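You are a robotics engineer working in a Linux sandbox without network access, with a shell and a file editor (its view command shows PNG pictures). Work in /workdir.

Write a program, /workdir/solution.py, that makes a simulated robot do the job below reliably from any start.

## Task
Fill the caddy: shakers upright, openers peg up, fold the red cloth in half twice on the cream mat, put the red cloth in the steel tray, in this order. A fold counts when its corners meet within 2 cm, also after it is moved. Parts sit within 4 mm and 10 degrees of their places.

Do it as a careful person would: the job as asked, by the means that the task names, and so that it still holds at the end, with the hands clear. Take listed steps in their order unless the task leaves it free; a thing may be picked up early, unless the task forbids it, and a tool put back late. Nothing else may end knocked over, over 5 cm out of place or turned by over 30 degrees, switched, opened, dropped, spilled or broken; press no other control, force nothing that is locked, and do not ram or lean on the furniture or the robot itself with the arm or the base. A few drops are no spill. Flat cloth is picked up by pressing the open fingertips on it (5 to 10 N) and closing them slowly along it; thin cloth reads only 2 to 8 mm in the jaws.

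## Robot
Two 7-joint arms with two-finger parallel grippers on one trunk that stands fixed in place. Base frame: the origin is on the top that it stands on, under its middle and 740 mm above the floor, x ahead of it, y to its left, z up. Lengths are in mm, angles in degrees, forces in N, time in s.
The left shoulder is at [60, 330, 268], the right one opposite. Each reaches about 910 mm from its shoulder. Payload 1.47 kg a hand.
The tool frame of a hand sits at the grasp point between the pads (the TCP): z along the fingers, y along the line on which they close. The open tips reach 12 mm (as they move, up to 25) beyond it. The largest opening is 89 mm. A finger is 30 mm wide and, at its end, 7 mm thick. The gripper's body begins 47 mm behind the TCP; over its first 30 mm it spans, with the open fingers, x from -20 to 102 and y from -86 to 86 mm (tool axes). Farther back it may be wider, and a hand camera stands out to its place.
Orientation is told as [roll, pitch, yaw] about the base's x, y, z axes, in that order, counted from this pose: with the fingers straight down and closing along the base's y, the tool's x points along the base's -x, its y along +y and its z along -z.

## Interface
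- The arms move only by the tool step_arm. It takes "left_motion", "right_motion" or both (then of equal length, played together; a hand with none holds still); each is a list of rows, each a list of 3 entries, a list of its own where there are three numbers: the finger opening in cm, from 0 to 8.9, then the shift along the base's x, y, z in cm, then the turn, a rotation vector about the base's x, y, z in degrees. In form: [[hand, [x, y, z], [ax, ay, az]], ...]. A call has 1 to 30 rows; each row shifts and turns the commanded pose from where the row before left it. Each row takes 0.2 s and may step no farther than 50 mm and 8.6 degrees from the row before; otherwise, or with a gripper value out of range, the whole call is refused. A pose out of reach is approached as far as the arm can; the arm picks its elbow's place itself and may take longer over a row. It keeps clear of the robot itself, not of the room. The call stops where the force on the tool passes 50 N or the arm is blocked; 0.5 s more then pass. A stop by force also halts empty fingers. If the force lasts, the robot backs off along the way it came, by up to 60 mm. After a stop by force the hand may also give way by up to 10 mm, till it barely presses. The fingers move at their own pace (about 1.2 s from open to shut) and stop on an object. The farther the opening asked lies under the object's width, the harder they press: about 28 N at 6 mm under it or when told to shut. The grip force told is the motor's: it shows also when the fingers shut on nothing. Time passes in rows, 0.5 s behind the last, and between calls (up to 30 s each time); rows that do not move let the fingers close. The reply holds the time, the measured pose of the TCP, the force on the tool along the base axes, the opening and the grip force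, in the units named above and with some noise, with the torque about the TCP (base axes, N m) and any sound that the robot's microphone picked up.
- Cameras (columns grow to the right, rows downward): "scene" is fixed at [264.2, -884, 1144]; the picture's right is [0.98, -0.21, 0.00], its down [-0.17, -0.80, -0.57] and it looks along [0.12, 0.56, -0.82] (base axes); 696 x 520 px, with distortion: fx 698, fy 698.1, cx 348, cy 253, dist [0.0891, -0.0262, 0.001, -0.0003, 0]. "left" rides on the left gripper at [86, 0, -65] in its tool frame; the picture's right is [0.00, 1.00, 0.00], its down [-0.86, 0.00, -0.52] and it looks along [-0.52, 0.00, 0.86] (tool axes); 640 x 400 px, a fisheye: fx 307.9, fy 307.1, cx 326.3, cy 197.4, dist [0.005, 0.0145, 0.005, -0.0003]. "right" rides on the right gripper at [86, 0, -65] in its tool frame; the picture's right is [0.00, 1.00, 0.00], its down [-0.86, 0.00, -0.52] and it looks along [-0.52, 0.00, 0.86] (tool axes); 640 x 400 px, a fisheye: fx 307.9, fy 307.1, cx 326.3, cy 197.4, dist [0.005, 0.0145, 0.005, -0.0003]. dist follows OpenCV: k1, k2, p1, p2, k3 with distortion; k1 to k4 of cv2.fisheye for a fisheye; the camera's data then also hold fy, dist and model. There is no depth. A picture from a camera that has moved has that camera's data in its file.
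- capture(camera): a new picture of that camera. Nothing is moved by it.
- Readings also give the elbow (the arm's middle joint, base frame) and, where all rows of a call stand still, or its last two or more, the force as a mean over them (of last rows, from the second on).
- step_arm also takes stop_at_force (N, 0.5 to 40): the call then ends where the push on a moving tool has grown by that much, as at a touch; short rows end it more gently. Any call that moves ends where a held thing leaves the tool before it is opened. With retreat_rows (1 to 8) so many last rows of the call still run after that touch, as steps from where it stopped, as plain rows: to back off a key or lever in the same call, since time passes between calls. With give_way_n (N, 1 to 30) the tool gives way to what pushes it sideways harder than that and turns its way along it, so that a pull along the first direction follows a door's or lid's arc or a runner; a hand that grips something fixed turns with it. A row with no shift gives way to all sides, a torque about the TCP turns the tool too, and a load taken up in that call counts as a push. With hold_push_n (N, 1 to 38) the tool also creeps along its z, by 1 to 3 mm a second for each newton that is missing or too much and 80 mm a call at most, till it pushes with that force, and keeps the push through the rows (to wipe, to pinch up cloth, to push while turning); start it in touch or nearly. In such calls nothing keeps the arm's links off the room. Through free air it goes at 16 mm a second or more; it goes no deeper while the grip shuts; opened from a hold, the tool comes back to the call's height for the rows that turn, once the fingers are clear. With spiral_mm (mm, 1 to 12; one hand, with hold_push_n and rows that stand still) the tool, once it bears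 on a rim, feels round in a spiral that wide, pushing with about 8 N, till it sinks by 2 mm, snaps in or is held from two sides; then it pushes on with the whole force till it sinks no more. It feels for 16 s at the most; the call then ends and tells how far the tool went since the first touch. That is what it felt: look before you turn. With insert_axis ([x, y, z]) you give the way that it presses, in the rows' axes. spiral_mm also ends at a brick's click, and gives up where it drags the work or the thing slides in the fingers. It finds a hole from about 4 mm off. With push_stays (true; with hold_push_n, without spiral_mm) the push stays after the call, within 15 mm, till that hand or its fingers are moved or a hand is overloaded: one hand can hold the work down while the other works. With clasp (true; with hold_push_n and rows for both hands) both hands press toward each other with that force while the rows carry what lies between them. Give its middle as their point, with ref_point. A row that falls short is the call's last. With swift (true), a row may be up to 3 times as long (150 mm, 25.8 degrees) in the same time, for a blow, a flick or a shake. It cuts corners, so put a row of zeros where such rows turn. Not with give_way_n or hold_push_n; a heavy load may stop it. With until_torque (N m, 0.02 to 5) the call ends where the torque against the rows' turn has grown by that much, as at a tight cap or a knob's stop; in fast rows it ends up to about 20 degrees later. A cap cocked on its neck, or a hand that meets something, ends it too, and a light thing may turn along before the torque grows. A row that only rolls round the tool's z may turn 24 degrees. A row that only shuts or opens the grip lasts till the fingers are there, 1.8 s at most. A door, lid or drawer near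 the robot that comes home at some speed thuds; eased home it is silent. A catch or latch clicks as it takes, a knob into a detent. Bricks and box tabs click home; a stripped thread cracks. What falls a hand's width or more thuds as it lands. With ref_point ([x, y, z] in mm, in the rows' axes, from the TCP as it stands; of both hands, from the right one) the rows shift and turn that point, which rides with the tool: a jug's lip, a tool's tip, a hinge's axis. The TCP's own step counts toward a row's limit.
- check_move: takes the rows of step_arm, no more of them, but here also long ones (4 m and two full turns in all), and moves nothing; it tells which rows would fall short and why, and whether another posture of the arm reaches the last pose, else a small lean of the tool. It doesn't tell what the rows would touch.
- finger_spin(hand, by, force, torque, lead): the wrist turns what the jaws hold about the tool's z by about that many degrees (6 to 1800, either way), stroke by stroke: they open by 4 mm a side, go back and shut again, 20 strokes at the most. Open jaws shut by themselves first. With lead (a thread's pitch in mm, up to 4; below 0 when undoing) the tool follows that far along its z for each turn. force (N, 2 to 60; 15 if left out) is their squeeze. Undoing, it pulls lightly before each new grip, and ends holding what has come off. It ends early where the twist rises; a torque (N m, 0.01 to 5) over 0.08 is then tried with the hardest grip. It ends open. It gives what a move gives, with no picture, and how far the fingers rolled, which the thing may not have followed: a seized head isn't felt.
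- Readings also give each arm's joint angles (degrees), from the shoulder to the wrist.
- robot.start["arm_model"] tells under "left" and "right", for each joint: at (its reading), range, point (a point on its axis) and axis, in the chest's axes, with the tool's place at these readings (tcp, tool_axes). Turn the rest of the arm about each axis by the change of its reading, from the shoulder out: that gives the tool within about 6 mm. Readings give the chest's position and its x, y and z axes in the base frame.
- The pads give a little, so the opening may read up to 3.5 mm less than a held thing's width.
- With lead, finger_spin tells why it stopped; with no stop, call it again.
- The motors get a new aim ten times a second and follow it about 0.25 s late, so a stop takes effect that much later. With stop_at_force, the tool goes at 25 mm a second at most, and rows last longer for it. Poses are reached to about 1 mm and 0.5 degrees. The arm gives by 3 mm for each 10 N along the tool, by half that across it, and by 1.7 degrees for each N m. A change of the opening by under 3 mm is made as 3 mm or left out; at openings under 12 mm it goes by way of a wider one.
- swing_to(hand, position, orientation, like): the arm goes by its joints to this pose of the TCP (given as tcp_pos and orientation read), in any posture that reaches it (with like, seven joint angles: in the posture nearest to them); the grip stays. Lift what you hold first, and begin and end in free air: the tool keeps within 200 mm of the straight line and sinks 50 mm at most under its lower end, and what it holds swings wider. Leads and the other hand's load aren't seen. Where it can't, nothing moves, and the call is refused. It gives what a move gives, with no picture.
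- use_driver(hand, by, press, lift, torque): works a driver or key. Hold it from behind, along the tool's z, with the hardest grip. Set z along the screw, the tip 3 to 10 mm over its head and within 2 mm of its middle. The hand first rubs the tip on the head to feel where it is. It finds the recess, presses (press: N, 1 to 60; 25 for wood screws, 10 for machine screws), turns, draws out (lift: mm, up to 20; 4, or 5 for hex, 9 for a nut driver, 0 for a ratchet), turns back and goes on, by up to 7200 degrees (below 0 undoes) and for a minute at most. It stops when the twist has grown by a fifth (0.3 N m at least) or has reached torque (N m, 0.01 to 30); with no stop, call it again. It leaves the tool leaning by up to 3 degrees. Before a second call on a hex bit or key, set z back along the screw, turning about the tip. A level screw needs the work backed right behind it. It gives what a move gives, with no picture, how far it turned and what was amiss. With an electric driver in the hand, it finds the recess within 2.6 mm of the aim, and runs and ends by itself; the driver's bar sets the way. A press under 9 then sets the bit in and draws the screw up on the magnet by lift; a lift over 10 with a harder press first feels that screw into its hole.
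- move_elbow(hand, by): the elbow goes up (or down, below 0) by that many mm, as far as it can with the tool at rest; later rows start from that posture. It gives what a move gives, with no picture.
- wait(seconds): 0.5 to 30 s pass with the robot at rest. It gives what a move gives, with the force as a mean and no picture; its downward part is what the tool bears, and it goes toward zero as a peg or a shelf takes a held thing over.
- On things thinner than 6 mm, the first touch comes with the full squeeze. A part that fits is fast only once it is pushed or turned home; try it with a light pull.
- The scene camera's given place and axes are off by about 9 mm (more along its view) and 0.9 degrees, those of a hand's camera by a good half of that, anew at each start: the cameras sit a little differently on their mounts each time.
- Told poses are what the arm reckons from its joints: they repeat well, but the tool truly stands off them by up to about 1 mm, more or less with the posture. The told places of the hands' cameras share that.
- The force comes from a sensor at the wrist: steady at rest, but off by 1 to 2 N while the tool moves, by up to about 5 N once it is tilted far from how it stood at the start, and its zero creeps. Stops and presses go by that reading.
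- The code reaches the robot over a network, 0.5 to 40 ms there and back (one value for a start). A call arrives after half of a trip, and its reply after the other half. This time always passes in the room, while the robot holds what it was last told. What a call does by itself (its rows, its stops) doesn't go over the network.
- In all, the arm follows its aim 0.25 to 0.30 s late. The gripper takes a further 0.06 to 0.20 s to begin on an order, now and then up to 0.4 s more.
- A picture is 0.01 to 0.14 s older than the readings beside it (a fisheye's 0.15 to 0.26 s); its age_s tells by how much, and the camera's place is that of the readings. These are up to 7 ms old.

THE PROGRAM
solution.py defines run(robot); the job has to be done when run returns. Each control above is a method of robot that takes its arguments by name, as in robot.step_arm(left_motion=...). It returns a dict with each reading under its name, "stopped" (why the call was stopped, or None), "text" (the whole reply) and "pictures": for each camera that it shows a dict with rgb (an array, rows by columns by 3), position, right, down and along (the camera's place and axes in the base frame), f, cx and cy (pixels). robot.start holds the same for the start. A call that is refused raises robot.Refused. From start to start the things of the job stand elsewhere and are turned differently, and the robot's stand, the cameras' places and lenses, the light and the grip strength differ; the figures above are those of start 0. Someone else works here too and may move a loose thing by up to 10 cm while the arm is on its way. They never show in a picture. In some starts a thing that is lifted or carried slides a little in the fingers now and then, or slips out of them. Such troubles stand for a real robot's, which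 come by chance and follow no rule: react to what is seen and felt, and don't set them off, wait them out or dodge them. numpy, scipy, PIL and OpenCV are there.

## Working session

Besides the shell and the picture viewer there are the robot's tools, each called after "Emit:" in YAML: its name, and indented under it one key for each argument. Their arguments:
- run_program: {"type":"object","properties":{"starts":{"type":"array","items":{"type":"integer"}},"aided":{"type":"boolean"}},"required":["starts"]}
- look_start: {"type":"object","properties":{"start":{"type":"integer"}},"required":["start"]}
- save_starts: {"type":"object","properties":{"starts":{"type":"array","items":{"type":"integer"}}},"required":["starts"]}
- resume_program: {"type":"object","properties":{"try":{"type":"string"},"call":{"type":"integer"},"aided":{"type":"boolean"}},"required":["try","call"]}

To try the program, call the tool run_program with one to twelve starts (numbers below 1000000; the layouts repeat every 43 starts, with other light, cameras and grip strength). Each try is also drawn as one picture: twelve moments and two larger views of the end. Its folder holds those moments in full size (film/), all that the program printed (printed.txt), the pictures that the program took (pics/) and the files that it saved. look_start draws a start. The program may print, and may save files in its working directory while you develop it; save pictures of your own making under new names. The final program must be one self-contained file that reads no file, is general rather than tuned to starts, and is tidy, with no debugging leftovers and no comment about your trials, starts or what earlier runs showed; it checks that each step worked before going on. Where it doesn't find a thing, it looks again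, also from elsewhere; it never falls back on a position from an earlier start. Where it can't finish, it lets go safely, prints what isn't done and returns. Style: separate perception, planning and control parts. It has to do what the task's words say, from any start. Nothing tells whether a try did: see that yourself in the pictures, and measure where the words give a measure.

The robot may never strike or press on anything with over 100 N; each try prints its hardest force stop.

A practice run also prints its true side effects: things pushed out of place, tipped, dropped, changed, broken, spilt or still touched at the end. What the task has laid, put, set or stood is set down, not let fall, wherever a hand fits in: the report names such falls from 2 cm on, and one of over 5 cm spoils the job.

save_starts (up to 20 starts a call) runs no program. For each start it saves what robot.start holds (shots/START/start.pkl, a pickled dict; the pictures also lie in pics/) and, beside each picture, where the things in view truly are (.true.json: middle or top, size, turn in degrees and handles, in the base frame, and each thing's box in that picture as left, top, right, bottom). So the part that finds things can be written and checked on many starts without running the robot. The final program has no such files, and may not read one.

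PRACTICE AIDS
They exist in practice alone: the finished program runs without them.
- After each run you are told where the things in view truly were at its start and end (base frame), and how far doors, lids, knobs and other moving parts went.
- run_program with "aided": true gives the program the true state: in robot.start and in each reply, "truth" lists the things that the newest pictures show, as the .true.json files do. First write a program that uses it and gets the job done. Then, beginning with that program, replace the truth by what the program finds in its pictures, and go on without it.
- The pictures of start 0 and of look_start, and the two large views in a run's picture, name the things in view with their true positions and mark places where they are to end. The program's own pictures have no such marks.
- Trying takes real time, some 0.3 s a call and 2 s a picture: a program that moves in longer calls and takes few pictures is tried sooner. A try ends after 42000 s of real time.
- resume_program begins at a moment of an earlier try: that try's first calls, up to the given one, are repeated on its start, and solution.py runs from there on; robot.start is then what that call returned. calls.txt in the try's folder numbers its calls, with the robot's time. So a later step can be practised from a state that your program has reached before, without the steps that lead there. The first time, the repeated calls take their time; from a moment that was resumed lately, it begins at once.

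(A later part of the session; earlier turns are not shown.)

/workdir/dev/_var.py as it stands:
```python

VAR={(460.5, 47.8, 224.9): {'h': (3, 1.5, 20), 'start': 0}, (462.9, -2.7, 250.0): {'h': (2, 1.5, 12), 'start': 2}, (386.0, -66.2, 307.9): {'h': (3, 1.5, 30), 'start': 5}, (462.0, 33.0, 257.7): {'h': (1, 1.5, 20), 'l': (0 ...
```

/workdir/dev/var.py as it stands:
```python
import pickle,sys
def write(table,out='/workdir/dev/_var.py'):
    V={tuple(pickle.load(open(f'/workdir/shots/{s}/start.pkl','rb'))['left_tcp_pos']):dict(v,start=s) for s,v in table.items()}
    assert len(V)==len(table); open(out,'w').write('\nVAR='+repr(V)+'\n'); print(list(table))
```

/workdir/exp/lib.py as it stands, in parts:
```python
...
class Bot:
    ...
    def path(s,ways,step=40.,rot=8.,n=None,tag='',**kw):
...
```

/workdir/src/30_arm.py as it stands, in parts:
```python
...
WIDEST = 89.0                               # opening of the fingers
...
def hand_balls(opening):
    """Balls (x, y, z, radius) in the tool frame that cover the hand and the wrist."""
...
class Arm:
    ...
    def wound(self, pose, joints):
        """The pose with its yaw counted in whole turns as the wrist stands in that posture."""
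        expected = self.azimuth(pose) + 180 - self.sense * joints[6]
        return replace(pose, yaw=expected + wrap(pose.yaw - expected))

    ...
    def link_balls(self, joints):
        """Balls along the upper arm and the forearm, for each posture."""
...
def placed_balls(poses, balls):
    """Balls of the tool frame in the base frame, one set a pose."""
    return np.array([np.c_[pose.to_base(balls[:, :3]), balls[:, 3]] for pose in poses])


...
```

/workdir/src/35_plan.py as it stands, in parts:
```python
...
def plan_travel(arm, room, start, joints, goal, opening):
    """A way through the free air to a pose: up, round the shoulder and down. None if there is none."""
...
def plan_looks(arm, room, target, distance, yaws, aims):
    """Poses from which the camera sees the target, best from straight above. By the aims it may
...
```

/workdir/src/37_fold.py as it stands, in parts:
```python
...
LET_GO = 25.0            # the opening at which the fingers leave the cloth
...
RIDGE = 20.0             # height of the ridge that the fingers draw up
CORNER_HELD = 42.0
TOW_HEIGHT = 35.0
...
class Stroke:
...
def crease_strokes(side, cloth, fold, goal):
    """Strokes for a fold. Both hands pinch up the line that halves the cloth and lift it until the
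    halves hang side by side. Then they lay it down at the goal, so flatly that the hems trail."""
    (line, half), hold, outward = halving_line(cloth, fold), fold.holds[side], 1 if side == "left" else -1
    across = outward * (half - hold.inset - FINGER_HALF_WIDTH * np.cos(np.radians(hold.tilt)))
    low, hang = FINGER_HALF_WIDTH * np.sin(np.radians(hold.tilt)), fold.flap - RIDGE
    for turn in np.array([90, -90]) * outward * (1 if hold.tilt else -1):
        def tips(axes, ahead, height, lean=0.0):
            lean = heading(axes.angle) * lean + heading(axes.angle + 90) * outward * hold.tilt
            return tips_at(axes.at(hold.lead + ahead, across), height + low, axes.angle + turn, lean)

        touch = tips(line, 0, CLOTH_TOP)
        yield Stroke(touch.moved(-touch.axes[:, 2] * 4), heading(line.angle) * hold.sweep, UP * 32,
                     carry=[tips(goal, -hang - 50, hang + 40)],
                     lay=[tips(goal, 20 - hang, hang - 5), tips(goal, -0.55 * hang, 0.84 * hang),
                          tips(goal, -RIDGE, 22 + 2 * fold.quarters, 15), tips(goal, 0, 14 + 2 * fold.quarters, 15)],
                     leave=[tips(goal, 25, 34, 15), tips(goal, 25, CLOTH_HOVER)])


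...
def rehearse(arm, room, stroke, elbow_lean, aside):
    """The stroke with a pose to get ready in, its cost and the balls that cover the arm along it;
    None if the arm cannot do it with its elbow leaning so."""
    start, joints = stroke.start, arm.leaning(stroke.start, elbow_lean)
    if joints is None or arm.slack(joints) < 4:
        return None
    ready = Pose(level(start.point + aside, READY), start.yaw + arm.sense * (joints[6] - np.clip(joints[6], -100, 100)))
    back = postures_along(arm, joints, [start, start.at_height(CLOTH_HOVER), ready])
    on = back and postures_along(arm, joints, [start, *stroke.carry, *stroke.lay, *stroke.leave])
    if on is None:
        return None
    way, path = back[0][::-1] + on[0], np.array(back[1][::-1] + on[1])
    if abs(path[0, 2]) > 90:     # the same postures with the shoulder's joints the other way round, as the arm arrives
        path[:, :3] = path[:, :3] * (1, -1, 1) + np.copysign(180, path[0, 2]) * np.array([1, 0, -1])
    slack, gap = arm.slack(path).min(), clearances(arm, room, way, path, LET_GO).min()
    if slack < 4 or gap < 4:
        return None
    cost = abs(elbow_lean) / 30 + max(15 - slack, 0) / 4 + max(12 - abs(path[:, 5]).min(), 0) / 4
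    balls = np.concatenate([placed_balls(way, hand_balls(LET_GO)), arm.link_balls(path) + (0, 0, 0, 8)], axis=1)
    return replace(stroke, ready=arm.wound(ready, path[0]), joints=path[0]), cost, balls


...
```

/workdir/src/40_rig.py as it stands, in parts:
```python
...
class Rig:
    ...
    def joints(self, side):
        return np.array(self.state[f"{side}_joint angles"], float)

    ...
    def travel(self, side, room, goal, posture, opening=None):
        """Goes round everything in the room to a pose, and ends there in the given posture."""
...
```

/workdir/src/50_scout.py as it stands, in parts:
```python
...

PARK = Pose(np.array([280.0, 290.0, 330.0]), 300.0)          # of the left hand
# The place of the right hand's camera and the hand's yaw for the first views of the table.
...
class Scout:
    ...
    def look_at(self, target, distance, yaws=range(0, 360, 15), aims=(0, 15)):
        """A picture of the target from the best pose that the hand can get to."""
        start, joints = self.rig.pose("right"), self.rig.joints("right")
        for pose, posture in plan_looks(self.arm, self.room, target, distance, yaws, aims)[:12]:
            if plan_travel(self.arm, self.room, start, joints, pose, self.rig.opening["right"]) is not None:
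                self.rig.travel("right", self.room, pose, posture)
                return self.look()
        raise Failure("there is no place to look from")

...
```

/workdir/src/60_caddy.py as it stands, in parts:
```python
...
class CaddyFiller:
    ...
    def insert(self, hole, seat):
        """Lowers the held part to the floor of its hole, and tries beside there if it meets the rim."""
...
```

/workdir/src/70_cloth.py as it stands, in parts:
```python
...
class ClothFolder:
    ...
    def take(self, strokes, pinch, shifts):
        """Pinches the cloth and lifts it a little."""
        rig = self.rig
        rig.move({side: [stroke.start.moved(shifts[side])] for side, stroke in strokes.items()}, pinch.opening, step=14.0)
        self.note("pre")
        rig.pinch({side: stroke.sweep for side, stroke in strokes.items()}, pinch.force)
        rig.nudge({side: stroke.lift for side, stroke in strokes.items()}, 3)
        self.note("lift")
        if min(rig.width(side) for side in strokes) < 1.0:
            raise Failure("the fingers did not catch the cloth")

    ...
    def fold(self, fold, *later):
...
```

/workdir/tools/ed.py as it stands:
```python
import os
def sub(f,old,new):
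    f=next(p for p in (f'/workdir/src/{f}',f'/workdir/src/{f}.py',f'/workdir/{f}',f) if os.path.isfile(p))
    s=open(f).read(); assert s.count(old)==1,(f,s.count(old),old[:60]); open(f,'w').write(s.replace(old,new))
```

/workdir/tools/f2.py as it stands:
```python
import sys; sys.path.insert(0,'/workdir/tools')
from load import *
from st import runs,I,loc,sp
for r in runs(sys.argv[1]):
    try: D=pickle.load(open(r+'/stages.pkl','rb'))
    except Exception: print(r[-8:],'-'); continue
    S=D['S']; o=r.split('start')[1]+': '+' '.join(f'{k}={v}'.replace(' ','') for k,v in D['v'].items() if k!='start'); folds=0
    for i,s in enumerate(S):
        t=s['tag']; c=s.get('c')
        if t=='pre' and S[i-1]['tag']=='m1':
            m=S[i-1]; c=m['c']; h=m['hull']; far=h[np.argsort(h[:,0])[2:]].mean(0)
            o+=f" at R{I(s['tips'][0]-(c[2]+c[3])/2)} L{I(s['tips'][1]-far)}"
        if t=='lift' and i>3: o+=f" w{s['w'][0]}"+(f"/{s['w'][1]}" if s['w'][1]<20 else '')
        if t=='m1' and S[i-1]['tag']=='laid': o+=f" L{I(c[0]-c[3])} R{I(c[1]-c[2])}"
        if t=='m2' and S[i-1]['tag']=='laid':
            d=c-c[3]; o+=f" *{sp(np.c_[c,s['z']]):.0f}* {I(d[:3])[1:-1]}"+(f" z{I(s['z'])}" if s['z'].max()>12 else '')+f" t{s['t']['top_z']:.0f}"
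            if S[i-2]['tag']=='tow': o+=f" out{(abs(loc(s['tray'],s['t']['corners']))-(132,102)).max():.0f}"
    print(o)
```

```bash
cd /workdir; cat tools/mk.py | head -60; cat tools/p.py; cat dev/build.sh; cat dev/r1.py; python3 tools/f2.py 025; python3 tools/f2.py 024
```

```text
# kinematic mock of the control with perception stubbed
import sys,os,pickle; sys.path.insert(0,'/workdir/dev'); sys.path.insert(0,'/workdir/tools'); os.chdir('/workdir')
import p, load, mock, numpy as np, time
G=load.G
for st in sys.argv[1:]:
    if '=' in st: exec(st,G); continue
    st=int(st)
    start,room,cloth,c=p.setup(st); t=time.time()
    m=mock.Mock(st,G,mock.CL); rig=G['Rig'](m); scout=G['Scout'](rig); scout.room=room; scout.look=lambda:None; scout.park_left(); scout.unwind()
    G['cloth_reach']=lambda *a:1.0; G['cloth_shift']=lambda *a:np.zeros(3); G['stripes_angle']=lambda pic,near,angle:angle-8
    f=G['ClothFolder'](rig,scout); n=[0]
    def fc(seen,near,angle):
        n[0]+=1
        return cloth if n[0]==1 else G['Cloth'](G['Placed'](near if n[0]<4 else room.tray.middle,angle).corners(G['SHAPES'][min(n[0]-1,2)].size))
    G['find_cloth']=fc; G['print']=lambda *a: print(*a) if a[0].startswith('!') else None
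    f.fold_twice(); f.put_in_tray(); print(st,'ok',round(m.st['time']),round(time.time()-t))
import sys,time; sys.path.insert(0,'/workdir/tools')
from load import *
import load
def setup(st):
    start=pickle.load(open(f'shots/{st}/start.pkl','rb')); T={}
    for f in glob.glob(f'shots/{st}/**/*.true.json',recursive=True)+glob.glob(f'shots/{st+43}/**/*.true.json',recursive=True):
        t=json.load(open(f)); T.update({x['name']:x for x in (t if isinstance(t,list) else t['things'])})
    mat=Placed(level(T['cream mat']['top'],0),T['cream mat']['yaw']+90); mat=replace(mat,angle=wrap(2*mat.angle)/2)
    T.setdefault('steel tray',dict(centre=mat.at(205,-295),yaw=mat.angle)); T.setdefault('stall caddy',dict(centre=mat.at(-80,-365),yaw=mat.angle))
    tray=Placed(level(T['steel tray']['centre'],0),mat.angle+wrap(2*(T['steel tray']['yaw']-mat.angle))/2)
    cn=[n for n in T if 'caddy' in n][0]; c=T[cn]
    caddy=Placed(level(c.get('centre',c.get('top')),CADDY_TOP),c['yaw'])
    room=Room(mat=mat,tray=tray,wall=Placed(mat.at(365),mat.angle),caddy=caddy,filled=frozenset(range(5)))
    o=np.array(T['red cloth']['own_corners'],float)[[1,2,3,0]]*(1,1,0)
    return start,room,Cloth(o),c
def check(st):
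    start,room,cloth,c=setup(st); arms={s:Arm(start,s) for s in SIDES}; t=time.time()
    G=load.G; strokes,half,c1=plan_fold(arms,room,cloth,G['FIRST'],(G['SECOND'],)); t1=time.time()-t
    if strokes is None: print(st,'NONE'); return
    s2,packet,cost=plan_fold(arms,room,half,G['SECOND']); tw=plan_tow(arms['right'],room,packet); k=packet.corners
    J=lambda x:str(x.joints[[1,2,6]].round().astype(int).tolist()).replace(' ','')
    f=lambda s:' '.join(J(x) for x in s.values())
    print(st,room.mat.middle[:2].round(),round(room.mat.angle),'end',room.mat.local(k[1]).round(),round(c1-cost,1),f'{t1:.1f}s',f(strokes),'|',round(cost,1),f(s2),'|',tw and J(tw))
if __name__=='__main__':
  for st in sys.argv[1:]:
    if '=' in st: exec(st,load.G); print(st)
    else: check(int(st))
#!/bin/bash
# build.sh run-file : dev build
cd /workdir; cat $(ls src/*.py | grep -v 90_) "$@" dev/spy.py > solution.py; python3 -c "import ast;ast.parse(open('solution.py').read())"


def run(robot):
    rig = Rig(robot); scout = Scout(rig)
    scout.survey()
    print(scout.room, scout.mount.round(2))
    pickle.dump((scout.mount, scout.table), open('mount.pkl','wb'))
    CaddyFiller(rig, scout).fill()
    print('Done caddy', rig.state['time'])
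5_start0 -
1: h=(3,1.5,20,1) l=(3,0,0,1) L[-20,1] R[-10,1] at R[5,-1] L[-12,1] w2.7/2.3 *248* [-231,-93],[-212,-94],[-124,-89] t37
2: h=(2,1.5,12) L[-20,3] R[-8,2] at R[1,-1] L[-16,0] w4.1/7.1 *50* [-17,-11],[22,-36],[30,-29] t38
3: h=(3,1.5,30,1) l=(3,0,0,1) L[-10,3] R[-6,3] at R[2,-2] L[-14,-3] w4.8/2.4 *38* [-6,0],[6,-36],[7,-34] t42
4: h=(2,1.5,12,1) l=(3,0,0,1) L[-12,6] R[-18,6] at R[5,2] L[-16,-2] w2.9/2.3 *182* [-160,-86],[-148,-102],[-58,-115] t51
5: h=(3,1.5,30) L[-14,5] R[-19,5] at R[3,3] L[-15,1] w2.7/2.4 *197* [-144,-85],[-122,-96],[48,-130] t46
9: p=(38,5) L[-11,3] R[-6,4] at R[6,0] L[-12,-2] w3.5/2.3 *37* [-8,5],[19,-21],[10,-13] t40 w4.3 *23* [-4,3],[-3,-20],[8,-11] t39 out-3
12: h=(3,0,20) l=(0,0) L[-16,4] R[-16,6] at R[4,2] L[-12,0] w2.4/2.4 *189* [-97,-70],[-83,-76],[85,-123] t43
13: p=(52,9) L[-13,4] R[-14,4] at R[6,2] L[-12,4] w2.8/7.6 *211* [-171,-86],[-164,-103],[37,-118] t42
14: h=(1,1.5,20) l=(0,0) L[-11,4] R[-11,4] at R[3,0] L[-10,0] w2.7/2.7 *204* [-172,-93],[-161,-100],[29,-129] t54
22: h=(5,1.5,20) l=(8,0) L[-10,5] R[-11,5] at R[9,3] L[-20,8] w2.8/2.4 *230* [-215,-81],[-198,-89],[-36,-138] t55
23: h=(5,1.5,28) p=(44,5) L[-17,10] R[-16,9]
0: sk=(0,0) SMOOTH=(28,12,36,4,22) L[-86,46] R[-7,-20] at R[-20,-118] L[-23,-123] w2.9/2.5
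1: sk=(40,1) hem=(33,4,6,21) ir=33 L[-10,3] R[-2,2] at R[10,-131] L[-19,-136] w3.1/2.3 *29* [-7,12],[4,7],[12,3] z[7,19,27,5] t27 w3.1 *25* [-7,10],[3,10],[12,5] z[6,18,22,5] t29 out-16
2: sk=(0,0) SMOOTH=(28,0,36,4,22) L[-11,2] R[-4,1] at R[19,-131] L[-21,-132] w6.0/2.4 w6.8 *23* [-9,1],[-8,-3],[3,-12] z[7,13,21,5] t29 out-21
3: sk=(25,0) ir=36 L[-11,3] R[-5,3] at R[14,-129] L[-24,-132] w3.2/2.4 *49* [-12,5],[19,-14],[11,-37] z[6,34,14,5] t37
4: sk=(15,0) SMOOTH=(40,12,48,4,22) L[-11,2] R[-4,1] at R[14,-131] L[-21,-132] w6.0/2.3
5: sk=(0,0) SMOOTH=(34,16,38,4,22) L[-104,11] R[-19,-15] at R[-34,-131] L[-19,-129] w2.7/2.4
9: sk=(25,0) L[-10,7] R[-6,7] at R[15,-125] L[-14,-130] w3.2/2.9 *26* [-10,8],[-9,22],[4,5] z[6,8,23,5] t33 w3.5 *25* [-4,10],[-6,23],[3,4] z[6,7,21,5] t28 out-14
12: sk=(15,0) SMOOTH=(30,18,36,2.5,22) L[-11,3] R[-2,2] at R[12,-129] L[-23,-130] w4.8/2.4
13: sk=(25,0) hem=(34,4,6,14) ir=33 L[-9,5] R[-8,5] at R[14,-128] L[-19,-131] w13.2/2.4 *261* [-10,3],[-8,34],[160,-166] t55
14: sk=(15,1) L[-10,3] R[-3,2] at R[14,-130] L[-22,-131] w13.3/2.7 *157* [-9,12],[-3,7],[62,-128] z[7,21,15,5] t38 w5.3 *23* [-8,11],[-2,9],[5,-7] t30 out-2
22: sk=(25,1) L[-11,3] R[-4,3]
23: sk=(15,1) ir=35 L[-9,5] R[0,4] at R[24,-132] L[-15,-135] w3.5/2.4 *52* [-11,11],[7,30],[5,-22] z[6,17,25,5] t34
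```

```bash
cd /workdir; python3 - <<'E'
import sys; sys.path.insert(0,'tools')
from ed import sub
sub('src/37_fold.py','''                     carry=[tips(goal, -hang - 50, hang + 40)],
                     lay=[tips(goal, 20 - hang, hang - 5), tips(goal, -0.55 * hang, 0.84 * hang),
                          tips(goal, -RIDGE, 22 + 2 * fold.quarters, 15), tips(goal, 0, 14 + 2 * fold.quarters, 15)],
''','''                     carry=[tips(goal, -DRAG - hang - 50, hang + 40)],
                     lay=[tips(goal, 20 - DRAG - hang, hang - 5), tips(goal, -DRAG - 0.55 * hang, 0.84 * hang),
                          tips(goal, -DRAG - RIDGE, 22 + 2 * fold.quarters, 15), tips(goal, 0, 14 + 2 * fold.quarters, 15)],
''')
sub('src/37_fold.py','CORNER_HELD = 42.0','DRAG = 35.0              # how far a folded cloth is drawn along the mat, to pull its lower half taut\nCORNER_HELD = 42.0')
sub('src/50_scout.py','[280.0, 290.0, 330.0]','[190.0, 390.0, 400.0]')
E
cat tools/load.py | head -30; (timeout 500 python3 tools/mk.py 0 2 5 14 > /tmp/a.txt 2>&1 &) ; timeout 500 python3 tools/mk.py 22 4 9 13 2>&1 | tail -20; sleep 15; tail -20 /tmp/a.txt
```

```text
import sys,glob,json,pickle,cv2,numpy as np,os
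G={}
exec(''.join(open(f).read() for f in sorted(glob.glob('/workdir/src/*.py'))),G)
def shot(path):
    j=json.load(open(path.replace('.png','.json'))); j['rgb']=cv2.imread(path)[...,::-1].copy(); return j
def pic(run,n,cam='right'):
    m,t=pickle.load(open(f'/workdir/runs/{run}/mount.pkl','rb')); return G['Picture'](shot(f'/workdir/runs/{run}/pics/{int(n):03d}_{cam}.png'),m,t)
def pics(run,cam='right'): return sorted(int(os.path.basename(f)[:3]) for f in glob.glob(f'/workdir/runs/{run}/pics/*_{cam}.png'))[1:]
globals().update({k:v for k,v in G.items() if not k.startswith('__')})
def captures(run,cam='right'):
    """spy call number -> picture number"""
    ns=[n for n,name,kw,r in pickle.load(open(f'/workdir/runs/{run}/log.pkl','rb')) if name=='capture' and kw['camera']==cam]
    return dict(zip(ns,pics(run,cam)))
def stages(run): return pickle.load(open(f'/workdir/runs/{run}/stages.pkl','rb'))['S']
def stage_pic(run,s,cam='right'):
    c=captures(run,cam); return pic(run,c[max(n for n in c if n<=s['n'])],cam)
def topview(p,g):
    px=p.project(g.points).astype(np.float32); return cv2.remap(p.shot['rgb'][...,::-1],px[...,0],px[...,1],1)
22 ok 109 24
4 ok 110 11
! Trying again, because the left hand has no clear way.
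9 ok 81 15
13 ok 101 11
```

```bash
cd /workdir; sleep 20; cat /tmp/a.txt | tail -8; cat src/35_plan.py
```

```text
0 ok 100 25
2 ok 100 21
MOCK short right Pose(point=array([334.67680516, -21.5       , 145.        ]), yaw=np.float64(180.0), tilt=np.float64(20.000000000000004), roll=np.float64(0.0)) [ -59.  -60.   83.  121. -120.  -60.  180.]
5 ok 98 16
14 ok 97 18


# ---------------------------------------------------------------- planning: ways, looks and parts

HOVER = 165.0            # height of the TCP from which a part is measured and approached
ENTRY = 12.0             # height of a carried part's foot over the caddy before it goes in
SWINGS = (0.0, 25.0, -25.0)
WIDE_SWINGS = (*SWINGS, 55.0, -55.0)


def ranked(arm, room, poses, opening, costs, least_gap=1.0, swing=0.0):
    """The usable poses as (cost, pose, joints), with tight places and strained postures last."""
    joints, slack = arm.postures(poses, swing)
    gaps = clearances(arm, room, poses, joints, opening)
    strain = np.maximum(25 - slack, 0) / 8 + np.maximum(20 - abs(joints[:, 5]), 0) / 5 + abs(swing) / 25
    costs = np.array(costs) + strain + abs(joints[:, 4]) / 60 + abs(joints[:, 6]) / 200 + np.maximum(16 - gaps, 0) / 3
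    return [(costs[i], arm.wound(poses[i], joints[i]), joints[i]) for i in np.argsort(costs)
            if slack[i] > 4 and gaps[i] >= least_gap]


def passable(arm, room, joints, way, opening, least_gap=1.0):
    """The posture at the end of a way that the arm can follow without touching anything, or None."""
    path = arm.follow(joints, way)
    if len(path) == len(way) and clearances(arm, room, way, path, opening).min() >= least_gap:
        return path[-1]
    return None


def plan_travel(arm, room, start, joints, goal, opening):
    """A way through the free air to a pose: up, round the shoulder and down. None if there is none."""
    for rise in (0, 60, 130):
        ends = [pose.at_height(max(pose.point[2], HOVER + rise)) for pose in (start, goal)]
        way = straight(start, ends[0]) + arm.arc(*ends) + straight(ends[1], goal)
        postures, slack = arm.postures(way)
        if passable(arm, room, joints, way, opening) is not None or (
                slack.min() > 2 and abs(np.diff(postures, axis=0)).max() < 60
                and clearances(arm, room, way, postures, opening).min() >= 1.0):
            return way
    return None


def plan_looks(arm, room, target, distance, yaws, aims):
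    """Poses from which the camera sees the target, best from straight above. By the aims it may
    look past the target, which brings that out of the way of the fingers."""
    poses, costs = [], []
    for yaw, lean in itertools.product(yaws, (0, 15, 30, 45)):
        place = target + distance * (np.cos(np.radians(lean)) * UP - np.sin(np.radians(lean)) * heading(yaw))
        for aim in aims:
            pose = Pose(place, yaw, CAMERA_LEAN - lean - aim).carrying(CAMERA, place)
            if pose.point[2] >= HOVER - 25:
                poses.append(pose)
                costs.append(lean / 12 + aim / 40)
    return [choice[1:] for choice in ranked(arm, room, poses, WIDEST, costs, 15.0)] if poses else []


@dataclass(frozen=True)
class Transfer:
    """How a part gets to its goal. `joints` is the posture over the grip."""
    grip: Pose
    joints: np.ndarray
    opening: float
    seat: Pose           # with the part at its goal


def grip_on(part, yaw, tilt):
    """The pose that grips an upright part by its upper half, or a lying one near its head."""
    kind, reach = part.kind, tip_reach(2 * part.kind.radius)
    pose = Pose(part.foot, yaw, tilt)
    if part.upright:
        return pose.carrying(UP * (reach - 13), part.foot + UP * (kind.length - 21))
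    # The fingers' lowest corner ends under the part's axis, and the corner nearest to its foot
    # far enough from the foot to stay above the caddy.
    corners = np.array([[x, 0.0, reach] for x in (-FINGER_HALF_WIDTH, FINGER_HALF_WIDTH)]) @ pose.axes.T
    along = CADDY_TOP - CADDY_FLOOR + 1.5 - (corners @ part.axis).min()
    return pose.moved(part.axis * along - UP * (min(kind.radius - 2, 12.0) + corners[:, 2].min()))


def grip_choices(part, goal):
    """Ways to hold a part, as (cost, tilt and yaws at the grip, tilt and yaws at the goal)."""
    any_yaw, angle = np.arange(0, 360, 10), bearing(part.axis)
    if part.upright:
        return [(abs(tilt) / 12, tilt, any_yaw, tilt, any_yaw) for tilt in (0, -12, -22, -32, 15)]
    if goal.upright:
        return ([(abs(tilt + 25) / 10, tilt, [angle + 180], tilt + 90, any_yaw) for tilt in (-15, -20, -25, -30)]
                + [(3.0, tilt, [angle], tilt - 90, any_yaw) for tilt in (55, 62)])
    return [(abs(tilt) / 12, tilt, [angle + turn], tilt, [bearing(goal.axis) + turn])
            for tilt in (0, -20, -30, 20, 40, 55) for turn in (0, 180)]


def plan_carry(arm, room, load, start, joints, goal):
    """The lowest clear way on which the hand brings its load to a pose, and the posture there; or None."""
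    for rise in (0, 20, 45, 75, 110):
        ends = [pose.at_height(max(start.point[2], goal.point[2]) + rise) for pose in (start, goal)]
        across = arm.arc(*ends)
        if room.gaps(placed_balls([ends[0], *across], part_balls(load))).min() >= ENTRY - 3:
            way = straight(start, ends[0], 25.0) + across + straight(ends[1], goal, 25.0)
            path = arm.follow(joints, way)
            if len(path) < len(way):
                break
            if clearances(arm, room, way, path, 2 * load.kind.radius).min() >= 1.0:
                return way, path[-1]
    return None


def entry_of(seat):
    return seat.moved(UP * (CADDY_TOP - CADDY_FLOOR + ENTRY))


def sightings(arm, room, load, seat):
    """Poses near a seat from which the camera sees the load's hole past the load, the best first."""
    rim = ring(level(seat.to_base(load.foot), CADDY_TOP), load.kind.radius + 5, 8)
    poses, costs = [], []
    shifts = np.arange(-120.0, 121.0, 20.0)
    for x, y, rise in itertools.product(shifts, shifts, (0.0, 54.0)):
        pose = entry_of(seat).moved([x, y, rise])
        eye, held = pose.to_base(CAMERA), load.carried_by(pose)
        right, down, along = ((rim - eye) @ pose.axes @ CAMERA_AXES).T
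        if ((abs(right) < 0.8 * along).all() and (abs(down / along + 0.2) < 0.4).all()
                and not hidden(eye, rim, [held, *room.seated]).any() and room.gaps(part_balls(held)) > ENTRY - 3):
            poses.append(pose)
            costs.append(np.linalg.norm((rim.mean(axis=0) - eye)[:2]) / 20 + np.hypot(x, y) / 80 + rise / 25
                         + max(25 - room.inland(held.foot), 0) / 20)
    found = [choice for swing in SWINGS if poses
             for choice in ranked(arm, room, poses, 2 * load.kind.radius, costs, swing=swing)[:2]]
    return [pose for _, pose, _ in sorted(found, key=lambda choice: choice[0]) if abs(pose.yaw - seat.yaw) < 1]


def plan_sighting(arm, room, load, start, joints, seat):
    """The way to a sighting from which the hand gets on to the seat, or None."""
    for pose in sightings(arm, room, load, seat)[:3]:
        there = plan_carry(arm, room, load, start, joints, pose)
        if there is not None and plan_lowering(arm, room, load, pose, there[1], seat) is not None:
            return there[0]
    return None


def plan_lowering(arm, room, load, start, joints, seat):
    """The way to just over a seat to which the hand can then go straight down, or None."""
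    way, posture = plan_carry(arm, room, load, start, joints, entry_of(seat)) or (None, None)
    if way is None or passable(arm, room, posture, straight(way[-1], seat), 2 * load.kind.radius) is None:
        return None
    return way


def plan_seats(arm, room, goal, foot, tilt, yaws):
    """Poses, as (cost, pose), that hold a part at its goal; `foot` is its foot in the tool frame."""
    turn = room.caddy.angle if goal.upright else 0.0
    seats = [Pose(goal.foot, yaw + turn, tilt).carrying(foot, goal.foot) for yaw in yaws]
    found = {}
    for swing in SWINGS:
        for cost, seat, _ in ranked(arm, room, seats, 2 * goal.kind.radius + 10, [0] * len(seats), swing=swing):
            found.setdefault(round(seat.yaw), (cost, seat))
    return sorted(found.values(), key=lambda choice: choice[0])[:10]


def plan_grips(arm, room, part, tilt, yaws):
    """Grips to which the open hand can go straight down, as (cost, transfer without a seat, posture at the grip)."""
    opening = 2 * part.kind.radius + (24 if part.upright else 10)
    grips = [grip_on(part, yaw, tilt) for yaw in yaws]
    for swing in WIDE_SWINGS:
        for cost, grip, _ in ranked(arm, room, grips, opening, [0] * len(grips), swing=swing)[:6]:
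            hover = grip.at_height(HOVER)
            (joints,), (slack,) = arm.postures([hover], swing)
            if slack > 4 and abs(arm.wound(hover, joints).yaw - hover.yaw) < 1:
                lowered = passable(arm, room, joints, [hover, *straight(hover, grip, 25.0)], opening)
                if lowered is not None:
                    yield cost + max(12 - abs(lowered[5]), 0) / 3, Transfer(grip, joints, opening, None), lowered


def plan_transfer(arm, room, part, goal):
    """The best way to bring a part to a goal in the caddy or on the table, or None."""
    others = room.without(part)
    plan_way = plan_sighting if goal.in_caddy else plan_lowering
    pairs = []
    for cost, tilt, yaws, seat_tilt, seat_yaws in grip_choices(part, goal):
        starts = list(itertools.islice(plan_grips(arm, others, part, tilt, yaws), 6))
        if starts:
            ends = plan_seats(arm, others, goal, starts[0][1].grip.to_tool(part.foot), seat_tilt, seat_yaws)
            pairs += [(cost + a + b + abs(start.grip.yaw - seat.yaw) / 150, replace(start, seat=seat), posture)
                      for (a, start, posture), (b, seat) in itertools.product(starts, ends)]
    for _, transfer, posture in sorted(pairs, key=lambda pair: pair[0])[:40]:
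        if plan_way(arm, others, part.held_in(transfer.grip), transfer.grip, posture, transfer.seat) is not None:
            return transfer
    return None


def plan_shunt(arm, room, part, goal):
    """A way to move an awkward part to a free place from which it can reach its goal, or None."""
    others = room.without(part)
    if not any(next(plan_grips(arm, others, part, tilt, yaws), None) for _, tilt, yaws, *_ in grip_choices(part, part)):
        return None
    moved = []
    for place in Grid(room.caddy.at(0), (500, 500), 35.0, room.caddy.angle).points.reshape(-1, 3):
        away = heading(bearing(place - arm.shoulder))
        moved.append(Part(part.kind, level(place, 0), UP) if part.upright else
                     Part(part.kind, level(place, part.kind.radius) - away * part.kind.length / 2, away))
    moved.sort(key=lambda there: np.linalg.norm(there.middle - part.middle) / 3
               + abs(np.linalg.norm(level(there.middle - arm.shoulder, 0)) - 360))
    for there in itertools.islice(filter(others.bare, moved), 10):
        transfer = plan_transfer(arm, room, part, there)
        if transfer is not None and plan_transfer(arm, others, there, goal) is not None:
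            return there, transfer
    return None
```

```bash
cd /workdir; cat src/30_arm.py; grep -h -i "Trying\|Failure" runs/025_start0/*.txt | head -5
```

```text
# ---------------------------------------------------------------- planning: the arm and the room

CAMERA = np.array([86.0, 0.0, -65.0])       # in the tool frame
CAMERA_AXES = np.array([[0.0, 1, 0], [-0.86, 0, -0.52], [-0.52, 0, 0.86]]).T   # right, down, along
CAMERA_LEAN = 31.0                          # the tilt at which the camera looks straight down
WRIST = np.array([0.0, 0.0, -247.0])
FINGER_HALF_WIDTH = 15.0
WIDEST = 89.0                               # opening of the fingers
BASE_RADIUS = 66.0
MAST_RADIUS = 50.0                          # the robot's post, at the base's origin


def tip_reach(opening):
    """How far the fingertips reach beyond the TCP."""
    return 25.0 - 13.0 * (opening / WIDEST) ** 2.4


def hand_balls(opening):
    """Balls (x, y, z, radius) in the tool frame that cover the hand and the wrist."""
    tip, half = tip_reach(opening), opening / 2
    balls = [(0, 0, z, 48) for z in (-150, -200, -247)] + [(58, 0, -105, 14)]
    for side in (-1, 1):
        balls += [(x, side * (half + 4), tip - back, 4) for x in (-11, 0, 11) for back in (4, 14, 24)]
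        balls += [(x, side * (half + 8), tip - back, 9) for x in (-7, 7) for back in (35, 48)]
        balls += [(x, side * (half + 21), tip - 66, 13) for x in (-5, 5)]
        balls += [(0, side * (half + 24), -66, 20), (0, side * 20, -68, 27), (0, side * 20, -110, 34),
                  (-45, side * 10, -98, 24), (86, side * 10, -74, 22)]
    return np.array(balls, float)


def part_balls(part):
    """Balls (x, y, z, radius) that stand for a part."""
    rims = [part.circle(along, part.kind.radius - 4, 8) for along in np.linspace(4, part.kind.length - 4, 4)]
    return np.c_[np.concatenate(rims), np.full(32, 4.0)]


class Arm:
    """The kinematics of one arm. Joint angles may come in batches, one posture a row."""

    def __init__(self, start, side):
        model, chest = start["arm_model"][side], np.array(start["chest position"])
        self.zero = np.array(model["at"])
        self.limits = np.array(model["range"])
        self.points = np.array(model["point"]) + chest
        self.axes = unit(np.array(model["axis"]))
        self.tcp = np.array(model["tcp"]) + chest
        self.tool = np.array(model["tool_axes"]).T
        self.shoulder = self.points[0]
        self.sense = np.sign(self.axes[0, 2])

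    def frames(self, joints):
        """The joints' points and axes, the TCP and the tool's axes."""
        turn, shift = np.tile(np.eye(3), (len(joints), 1, 1)), np.zeros((len(joints), 3))
        points, axes = [], []
        for point, axis, angle in zip(self.points, self.axes, np.radians(joints - self.zero).T):
            points.append(turn @ point + shift)
            axes.append(turn @ axis)
            turn = turn @ Rotation.from_rotvec(angle[:, None] * axis).as_matrix()
            shift = points[-1] - turn @ point
        return np.stack(points, 1), np.stack(axes, 1), turn @ self.tcp + shift, turn @ self.tool

    def _solve(self, joints, poses, free, rounds):
        """The least change of the free joints that reaches the poses, and whether it does."""
        goals, goal_axes = np.array([p.point for p in poses]), np.array([p.axes for p in poses])
        for _ in range(rounds):
            points, axes, tcp, tool = self.frames(joints)
            slopes = np.concatenate([np.cross(axes, tcp[:, None] - points) / 1000, axes], axis=2) * free[:, None]
            turn = Rotation.from_matrix(goal_axes @ tool.transpose(0, 2, 1)).as_rotvec()
            error = np.concatenate([(goals - tcp) / 1000, turn], axis=1)
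            pull = np.linalg.solve(slopes.transpose(0, 2, 1) @ slopes + 1e-5 * np.eye(6), error[..., None])
            step = np.degrees(slopes @ pull)[..., 0]
            joints = joints + step * np.minimum(1, 20 / (abs(step).max(axis=1, keepdims=True) + 1e-9))
        return joints, np.linalg.norm(error, axis=1) < 2e-3

    def slack(self, joints):
        """How far the postures are from the nearest joint limit."""
        return np.minimum(joints - self.limits[:, 0], self.limits[:, 1] - joints).min(axis=-1)

    def azimuth(self, pose):
        return bearing(pose.to_base(WRIST) - self.shoulder)

    def wound(self, pose, joints):
        """The pose with its yaw counted in whole turns as the wrist stands in that posture."""
        expected = self.azimuth(pose) + 180 - self.sense * joints[6]
        return replace(pose, yaw=expected + wrap(pose.yaw - expected))

    def postures(self, poses, swing=0.0):
        """The elbow-up postures for the poses and their slack, which is -1 out of reach.
        `swing` is the angle of the third joint, which leans the elbow aside."""
        seeds = np.array([[self.sense * self.azimuth(p) - swing, -15, swing, 135, 0, 60,
                           self.sense * wrap(180 + self.azimuth(p) - p.yaw)] for p in poses])
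        joints, reached = self._solve(seeds, poses, np.array([1.0, 1, 0, 1, 1, 1, 1]), 30)
        joints[:, 6] = wrap(joints[:, 6])
        return joints, np.where(reached, self.slack(joints), -1.0)

    def leaning(self, pose, lean):
        """The posture for a pose in which the upper arm leans to its left by about that angle, or None."""
        (joints,), _ = self.postures([pose])
        turn = np.degrees(np.arctan(lean / (joints[1] or 1.0)))
        joints[:3] += self.sense * turn, np.copysign(np.hypot(joints[1], lean), joints[1]) - joints[1], -self.sense * turn
        (joints,), (reached,) = self._solve(joints[None], [pose], np.array([1.0, 0, 1, 1, 1, 1, 1]), 12)
        joints[6] = wrap(joints[6])
        return joints if reached else None

    def follow(self, joints, poses):
        """The postures that the arm takes along closely spaced poses, as far as it gets."""
        path = []
        for pose in poses:
            (joints,), (reached,) = self._solve(joints[None], [pose], np.ones(7), 4)
            if not reached or self.slack(joints) < 2:
                break
            path.append(joints)

    def arc(self, start, goal, step=40.0):
        """Closely spaced poses from start to goal on which the wrist goes round the shoulder."""
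        spokes = [level(pose.to_base(WRIST) - self.shoulder, 0) for pose in (start, goal)]
        radii, angles = np.linalg.norm(spokes, axis=1), [bearing(spoke) for spoke in spokes]

        def at(share):
            pose = start.towards(goal, share)
            spoke = heading(np.interp(share, (0, 1), angles)) * np.interp(share, (0, 1), radii)
            return pose.carrying(WRIST, self.shoulder + spoke).at_height(pose.point[2])

        length = np.linalg.norm(np.diff([at(share).point for share in np.linspace(0, 1, 9)], axis=0), axis=1).sum()
        return [at(share) for share in np.linspace(0, 1, 1 + row_count(start, goal, length / step))[1:]]

    def link_balls(self, joints):
        """Balls along the upper arm and the forearm, for each posture."""
        points = self.frames(joints)[0]
        chain = [points[:, a] + share * (points[:, b] - points[:, a])
                 for a, b in ((1, 2), (3, 5)) for share in (0.0, 0.25, 0.5, 0.75, 1.0)]
        radii = np.tile([62.0, 55, 50, 50, 55, 55, 50, 45, 45, 48], (len(joints), 1))
        return np.dstack([np.stack(chain, 1), radii])


def row_count(start, goal, least=1.0, turn=8.0):
    """How many rows the turn from start to goal takes, or `least` if that is more."""
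    angle = np.hypot(goal.tilt - start.tilt, abs(goal.yaw - start.yaw) + abs(goal.roll - start.roll))
    return int(np.ceil(max(least, angle / turn, 1.0)))


def straight(start, goal, step=40.0):
    count = row_count(start, goal, np.linalg.norm(goal.point - start.point) / step)
    return [start.towards(goal, k / count) for k in range(1, count + 1)]


def outside(*excesses):
    """The distance from a solid, given how far points lie beyond each of its pairs of faces."""
    excesses = np.array(np.broadcast_arrays(*excesses))
    return np.linalg.norm(np.maximum(excesses, 0), axis=0) + np.minimum(excesses.max(axis=0), 0)


@dataclass
class Room:
    """What is known of the table. `filled` holds the numbers of the caddy's filled holes;
    with an `allowance` the things count as that much smaller."""
    mat: Placed = None
    wall: Placed = None
    tray: Placed = None
    caddy: Placed = None
    loose: tuple = ()
    filled: frozenset = frozenset()
    allowance: float = 0.0

    @property
    def seated(self):
        return [seated(self.caddy, hole) for hole in self.filled]

    def without(self, part):
        return replace(self, loose=tuple(other for other in self.loose if other is not part))

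    def floor(self, points):
        """The height on which a part would rest at the points."""
        boxes = ((self.mat, MAT_SIZE, MAT_TOP), (self.tray, TRAY_SIZE, TRAY_FLOOR), (self.caddy, CADDY_SIZE, CADDY_TOP))
        return np.max([top * (abs(box.local(points)) < np.array(size) / 2).all(axis=-1)
                       for box, size, top in boxes], axis=0)

    def inland(self, point):
        """How far at least a point is from the table's edge, going by what stands on the table."""
        corners = np.concatenate([self.mat.corners(MAT_SIZE), self.tray.corners(TRAY_SIZE),
                                  self.caddy.corners(CADDY_SIZE)])
        return cv2.pointPolygonTest(cv2.convexHull(corners[:, :2].astype(np.float32)), point[:2].tolist(), True)

    def bare(self, part):
        """Whether a part would rest on the bare table there, with room round it."""
        balls = part_balls(part)
        off_mat = (abs(self.mat.local(balls[:, :3])) > np.array(MAT_SIZE) / 2 + 8).any(axis=1).all()
        return off_mat and self.inland(part.middle) > 25 and self.gaps(balls * (1, 1, 0, 1) + (0, 0, 10, 0), steep=10.0) > 20

    def gaps(self, balls, steep=1.0):
        """The least distance of each set of balls from the things in the room. Heights over the
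        table, the mat and the caddy count `steep` times, for the fingers may come close to these."""
        points, radii = balls[..., :3], balls[..., 3] - self.allowance

        def over(top):
            return (points[..., 2] - radii - top) * steep + radii

        gaps = [over(0.0), np.hypot(points[..., 0], points[..., 1]) - MAST_RADIUS]
        if self.wall is not None:
            gaps.append(-self.wall.local(points)[..., 0] - 20)
        for box, size, height in ((self.mat, MAT_SIZE, over(MAT_TOP)), (self.caddy, CADDY_SIZE, over(CADDY_TOP)),
                                  (self.tray, TRAY_SIZE, points[..., 2] - TRAY_RIM)):
            if box is not None:
                beyond = abs(box.local(points)) - np.array(size) / 2
                gaps.append(outside(beyond[..., 0], beyond[..., 1], height))
        for part in (*self.loose, *self.seated):
            along = (points - part.middle) @ part.axis
            aside = np.linalg.norm(points - part.middle - along[..., None] * part.axis, axis=-1)
            gaps.append(outside(abs(along) - part.kind.length / 2, aside - part.kind.radius))
        return (np.min(gaps, axis=0) - radii).min(axis=-1)


def placed_balls(poses, balls):
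    """Balls of the tool frame in the base frame, one set a pose."""
    return np.array([np.c_[pose.to_base(balls[:, :3]), balls[:, 3]] for pose in poses])


def clearances(arm, room, poses, joints, opening):
    """For each pose: how clear the hand and the arm are of the room and of the robot itself."""
    hand, links = placed_balls(poses, hand_balls(opening)), arm.link_balls(joints)
    spoke = hand[..., :3] - arm.shoulder
    base = outside(np.hypot(spoke[..., 0], spoke[..., 1]) - BASE_RADIUS, spoke[..., 2]) - hand[..., 3]
    upper = links[:, None, :5] - hand[:, :, None] * (1, 1, 1, -1)
    own = np.minimum(base.min(axis=1), (np.linalg.norm(upper[..., :3], axis=-1) - upper[..., 3]).min(axis=(1, 2)))
    return np.min([room.gaps(hand, steep=6.0), room.gaps(links[:, 2:]), own], axis=0)
    raise Failure(f"the {side} hand fell short of its goal")
<run_path>.Failure: the right hand fell short of its goal
!! <run_path>.Failure: the right hand fell short of its goal
!! <run_path>.Failure: the right hand fell short of its goal
```

```bash
cd /workdir; python3 - <<'E'
import sys; sys.path.insert(0,'tools')
from ed import sub
sub('src/30_arm.py','''    with an `allowance` the things count as that much smaller."""''','''    with an `allowance` the things count as that much smaller; `other_arm` holds balls that cover it."""''')
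sub('src/30_arm.py','''    allowance: float = 0.0
''','''    allowance: float = 0.0
    other_arm: tuple = ()
''')
sub('src/30_arm.py','''        return (np.min(gaps, axis=0) - radii).min(axis=-1)''','''        gaps += [np.linalg.norm(points - ball[:3], axis=-1) - ball[3] for ball in self.other_arm]
        return (np.min(gaps, axis=0) - radii).min(axis=-1)''')
sub('src/30_arm.py','''def clearances(''','''def arm_balls(arm, poses, joints, opening):
    """Balls that cover the hand and the arm, one set a pose."""
    return np.concatenate([placed_balls(poses, hand_balls(opening)), arm.link_balls(joints) + (0, 0, 0, 8)], axis=1)


def clearances(''')
sub('src/37_fold.py','''    balls = np.concatenate([placed_balls(way, hand_balls(LET_GO)), arm.link_balls(path) + (0, 0, 0, 8)], axis=1)
    return replace(stroke, ready=arm.wound(ready, path[0]), joints=path[0]), cost, balls''','''    return replace(stroke, ready=arm.wound(ready, path[0]), joints=path[0]), cost, arm_balls(arm, way, path, LET_GO)''')
sub('src/50_scout.py','''        start, joints = self.rig.pose("right"), self.rig.joints("right")
        for pose, posture in plan_looks(self.arm, self.room, target, distance, yaws, aims)[:12]:
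            if plan_travel(self.arm, self.room, start, joints, pose, self.rig.opening["right"]) is not None:
                self.rig.travel("right", self.room, pose, posture)
''','''        rig = self.rig
        (left,) = arm_balls(rig.arms["left"], [rig.pose("left")], rig.joints("left")[None], WIDEST)
        room = replace(self.room, other_arm=left[left[:, 3] > 10] + (0, 0, 0, 10))
        for pose, posture in plan_looks(self.arm, room, target, distance, yaws, aims)[:12]:
            if plan_travel(self.arm, room, rig.pose("right"), rig.joints("right"), pose, rig.opening["right"]) is not None:
                rig.travel("right", room, pose, posture)
''')
sub('src/50_scout.py','[190.0, 390.0, 400.0]','[260.0, 330.0, 340.0]')
E
(timeout 500 python3 tools/mk.py 0 2 5 14 > /tmp/a.txt 2>&1 &) ; timeout 500 python3 tools/mk.py 22 4 9 13 2>&1 | tail -20; sleep 25; tail -20 /tmp/a.txt
```

```text
22 ok 107 19
4 ok 108 10
9 ok 105 17
13 ok 101 12
0 ok 98 20
2 ok 98 22
MOCK short right Pose(point=array([334.67680516, -21.5       , 145.        ]), yaw=np.float64(180.0), tilt=np.float64(20.000000000000004), roll=np.float64(0.0)) [ -59.  -60.   83.  121. -120.  -60.  180.]
5 ok 96 17
14 ok 96 19
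```

```bash
cd /workdir; python3 - <<'E'
import sys; sys.path.insert(0,'dev')
import var, itertools
starts=[0,1,2,3,4,5,9,12,13,14,22,23]
combos=list(itertools.product((2,-2,-6),((36,5),(44,7)),(-12,3)))
order=[0,5,10,3,6,11,1,4,9,2,7,8]
var.write({s:dict(h=(3,combos[k][0],20),p=combos[k][1],l=(combos[k][2],0)) for s,k in zip(starts,order)})
E
dev/build.sh dev/r3.py dev/_var.py
```

```text
[0, 1, 2, 3, 4, 5, 9, 12, 13, 14, 22, 23]
```

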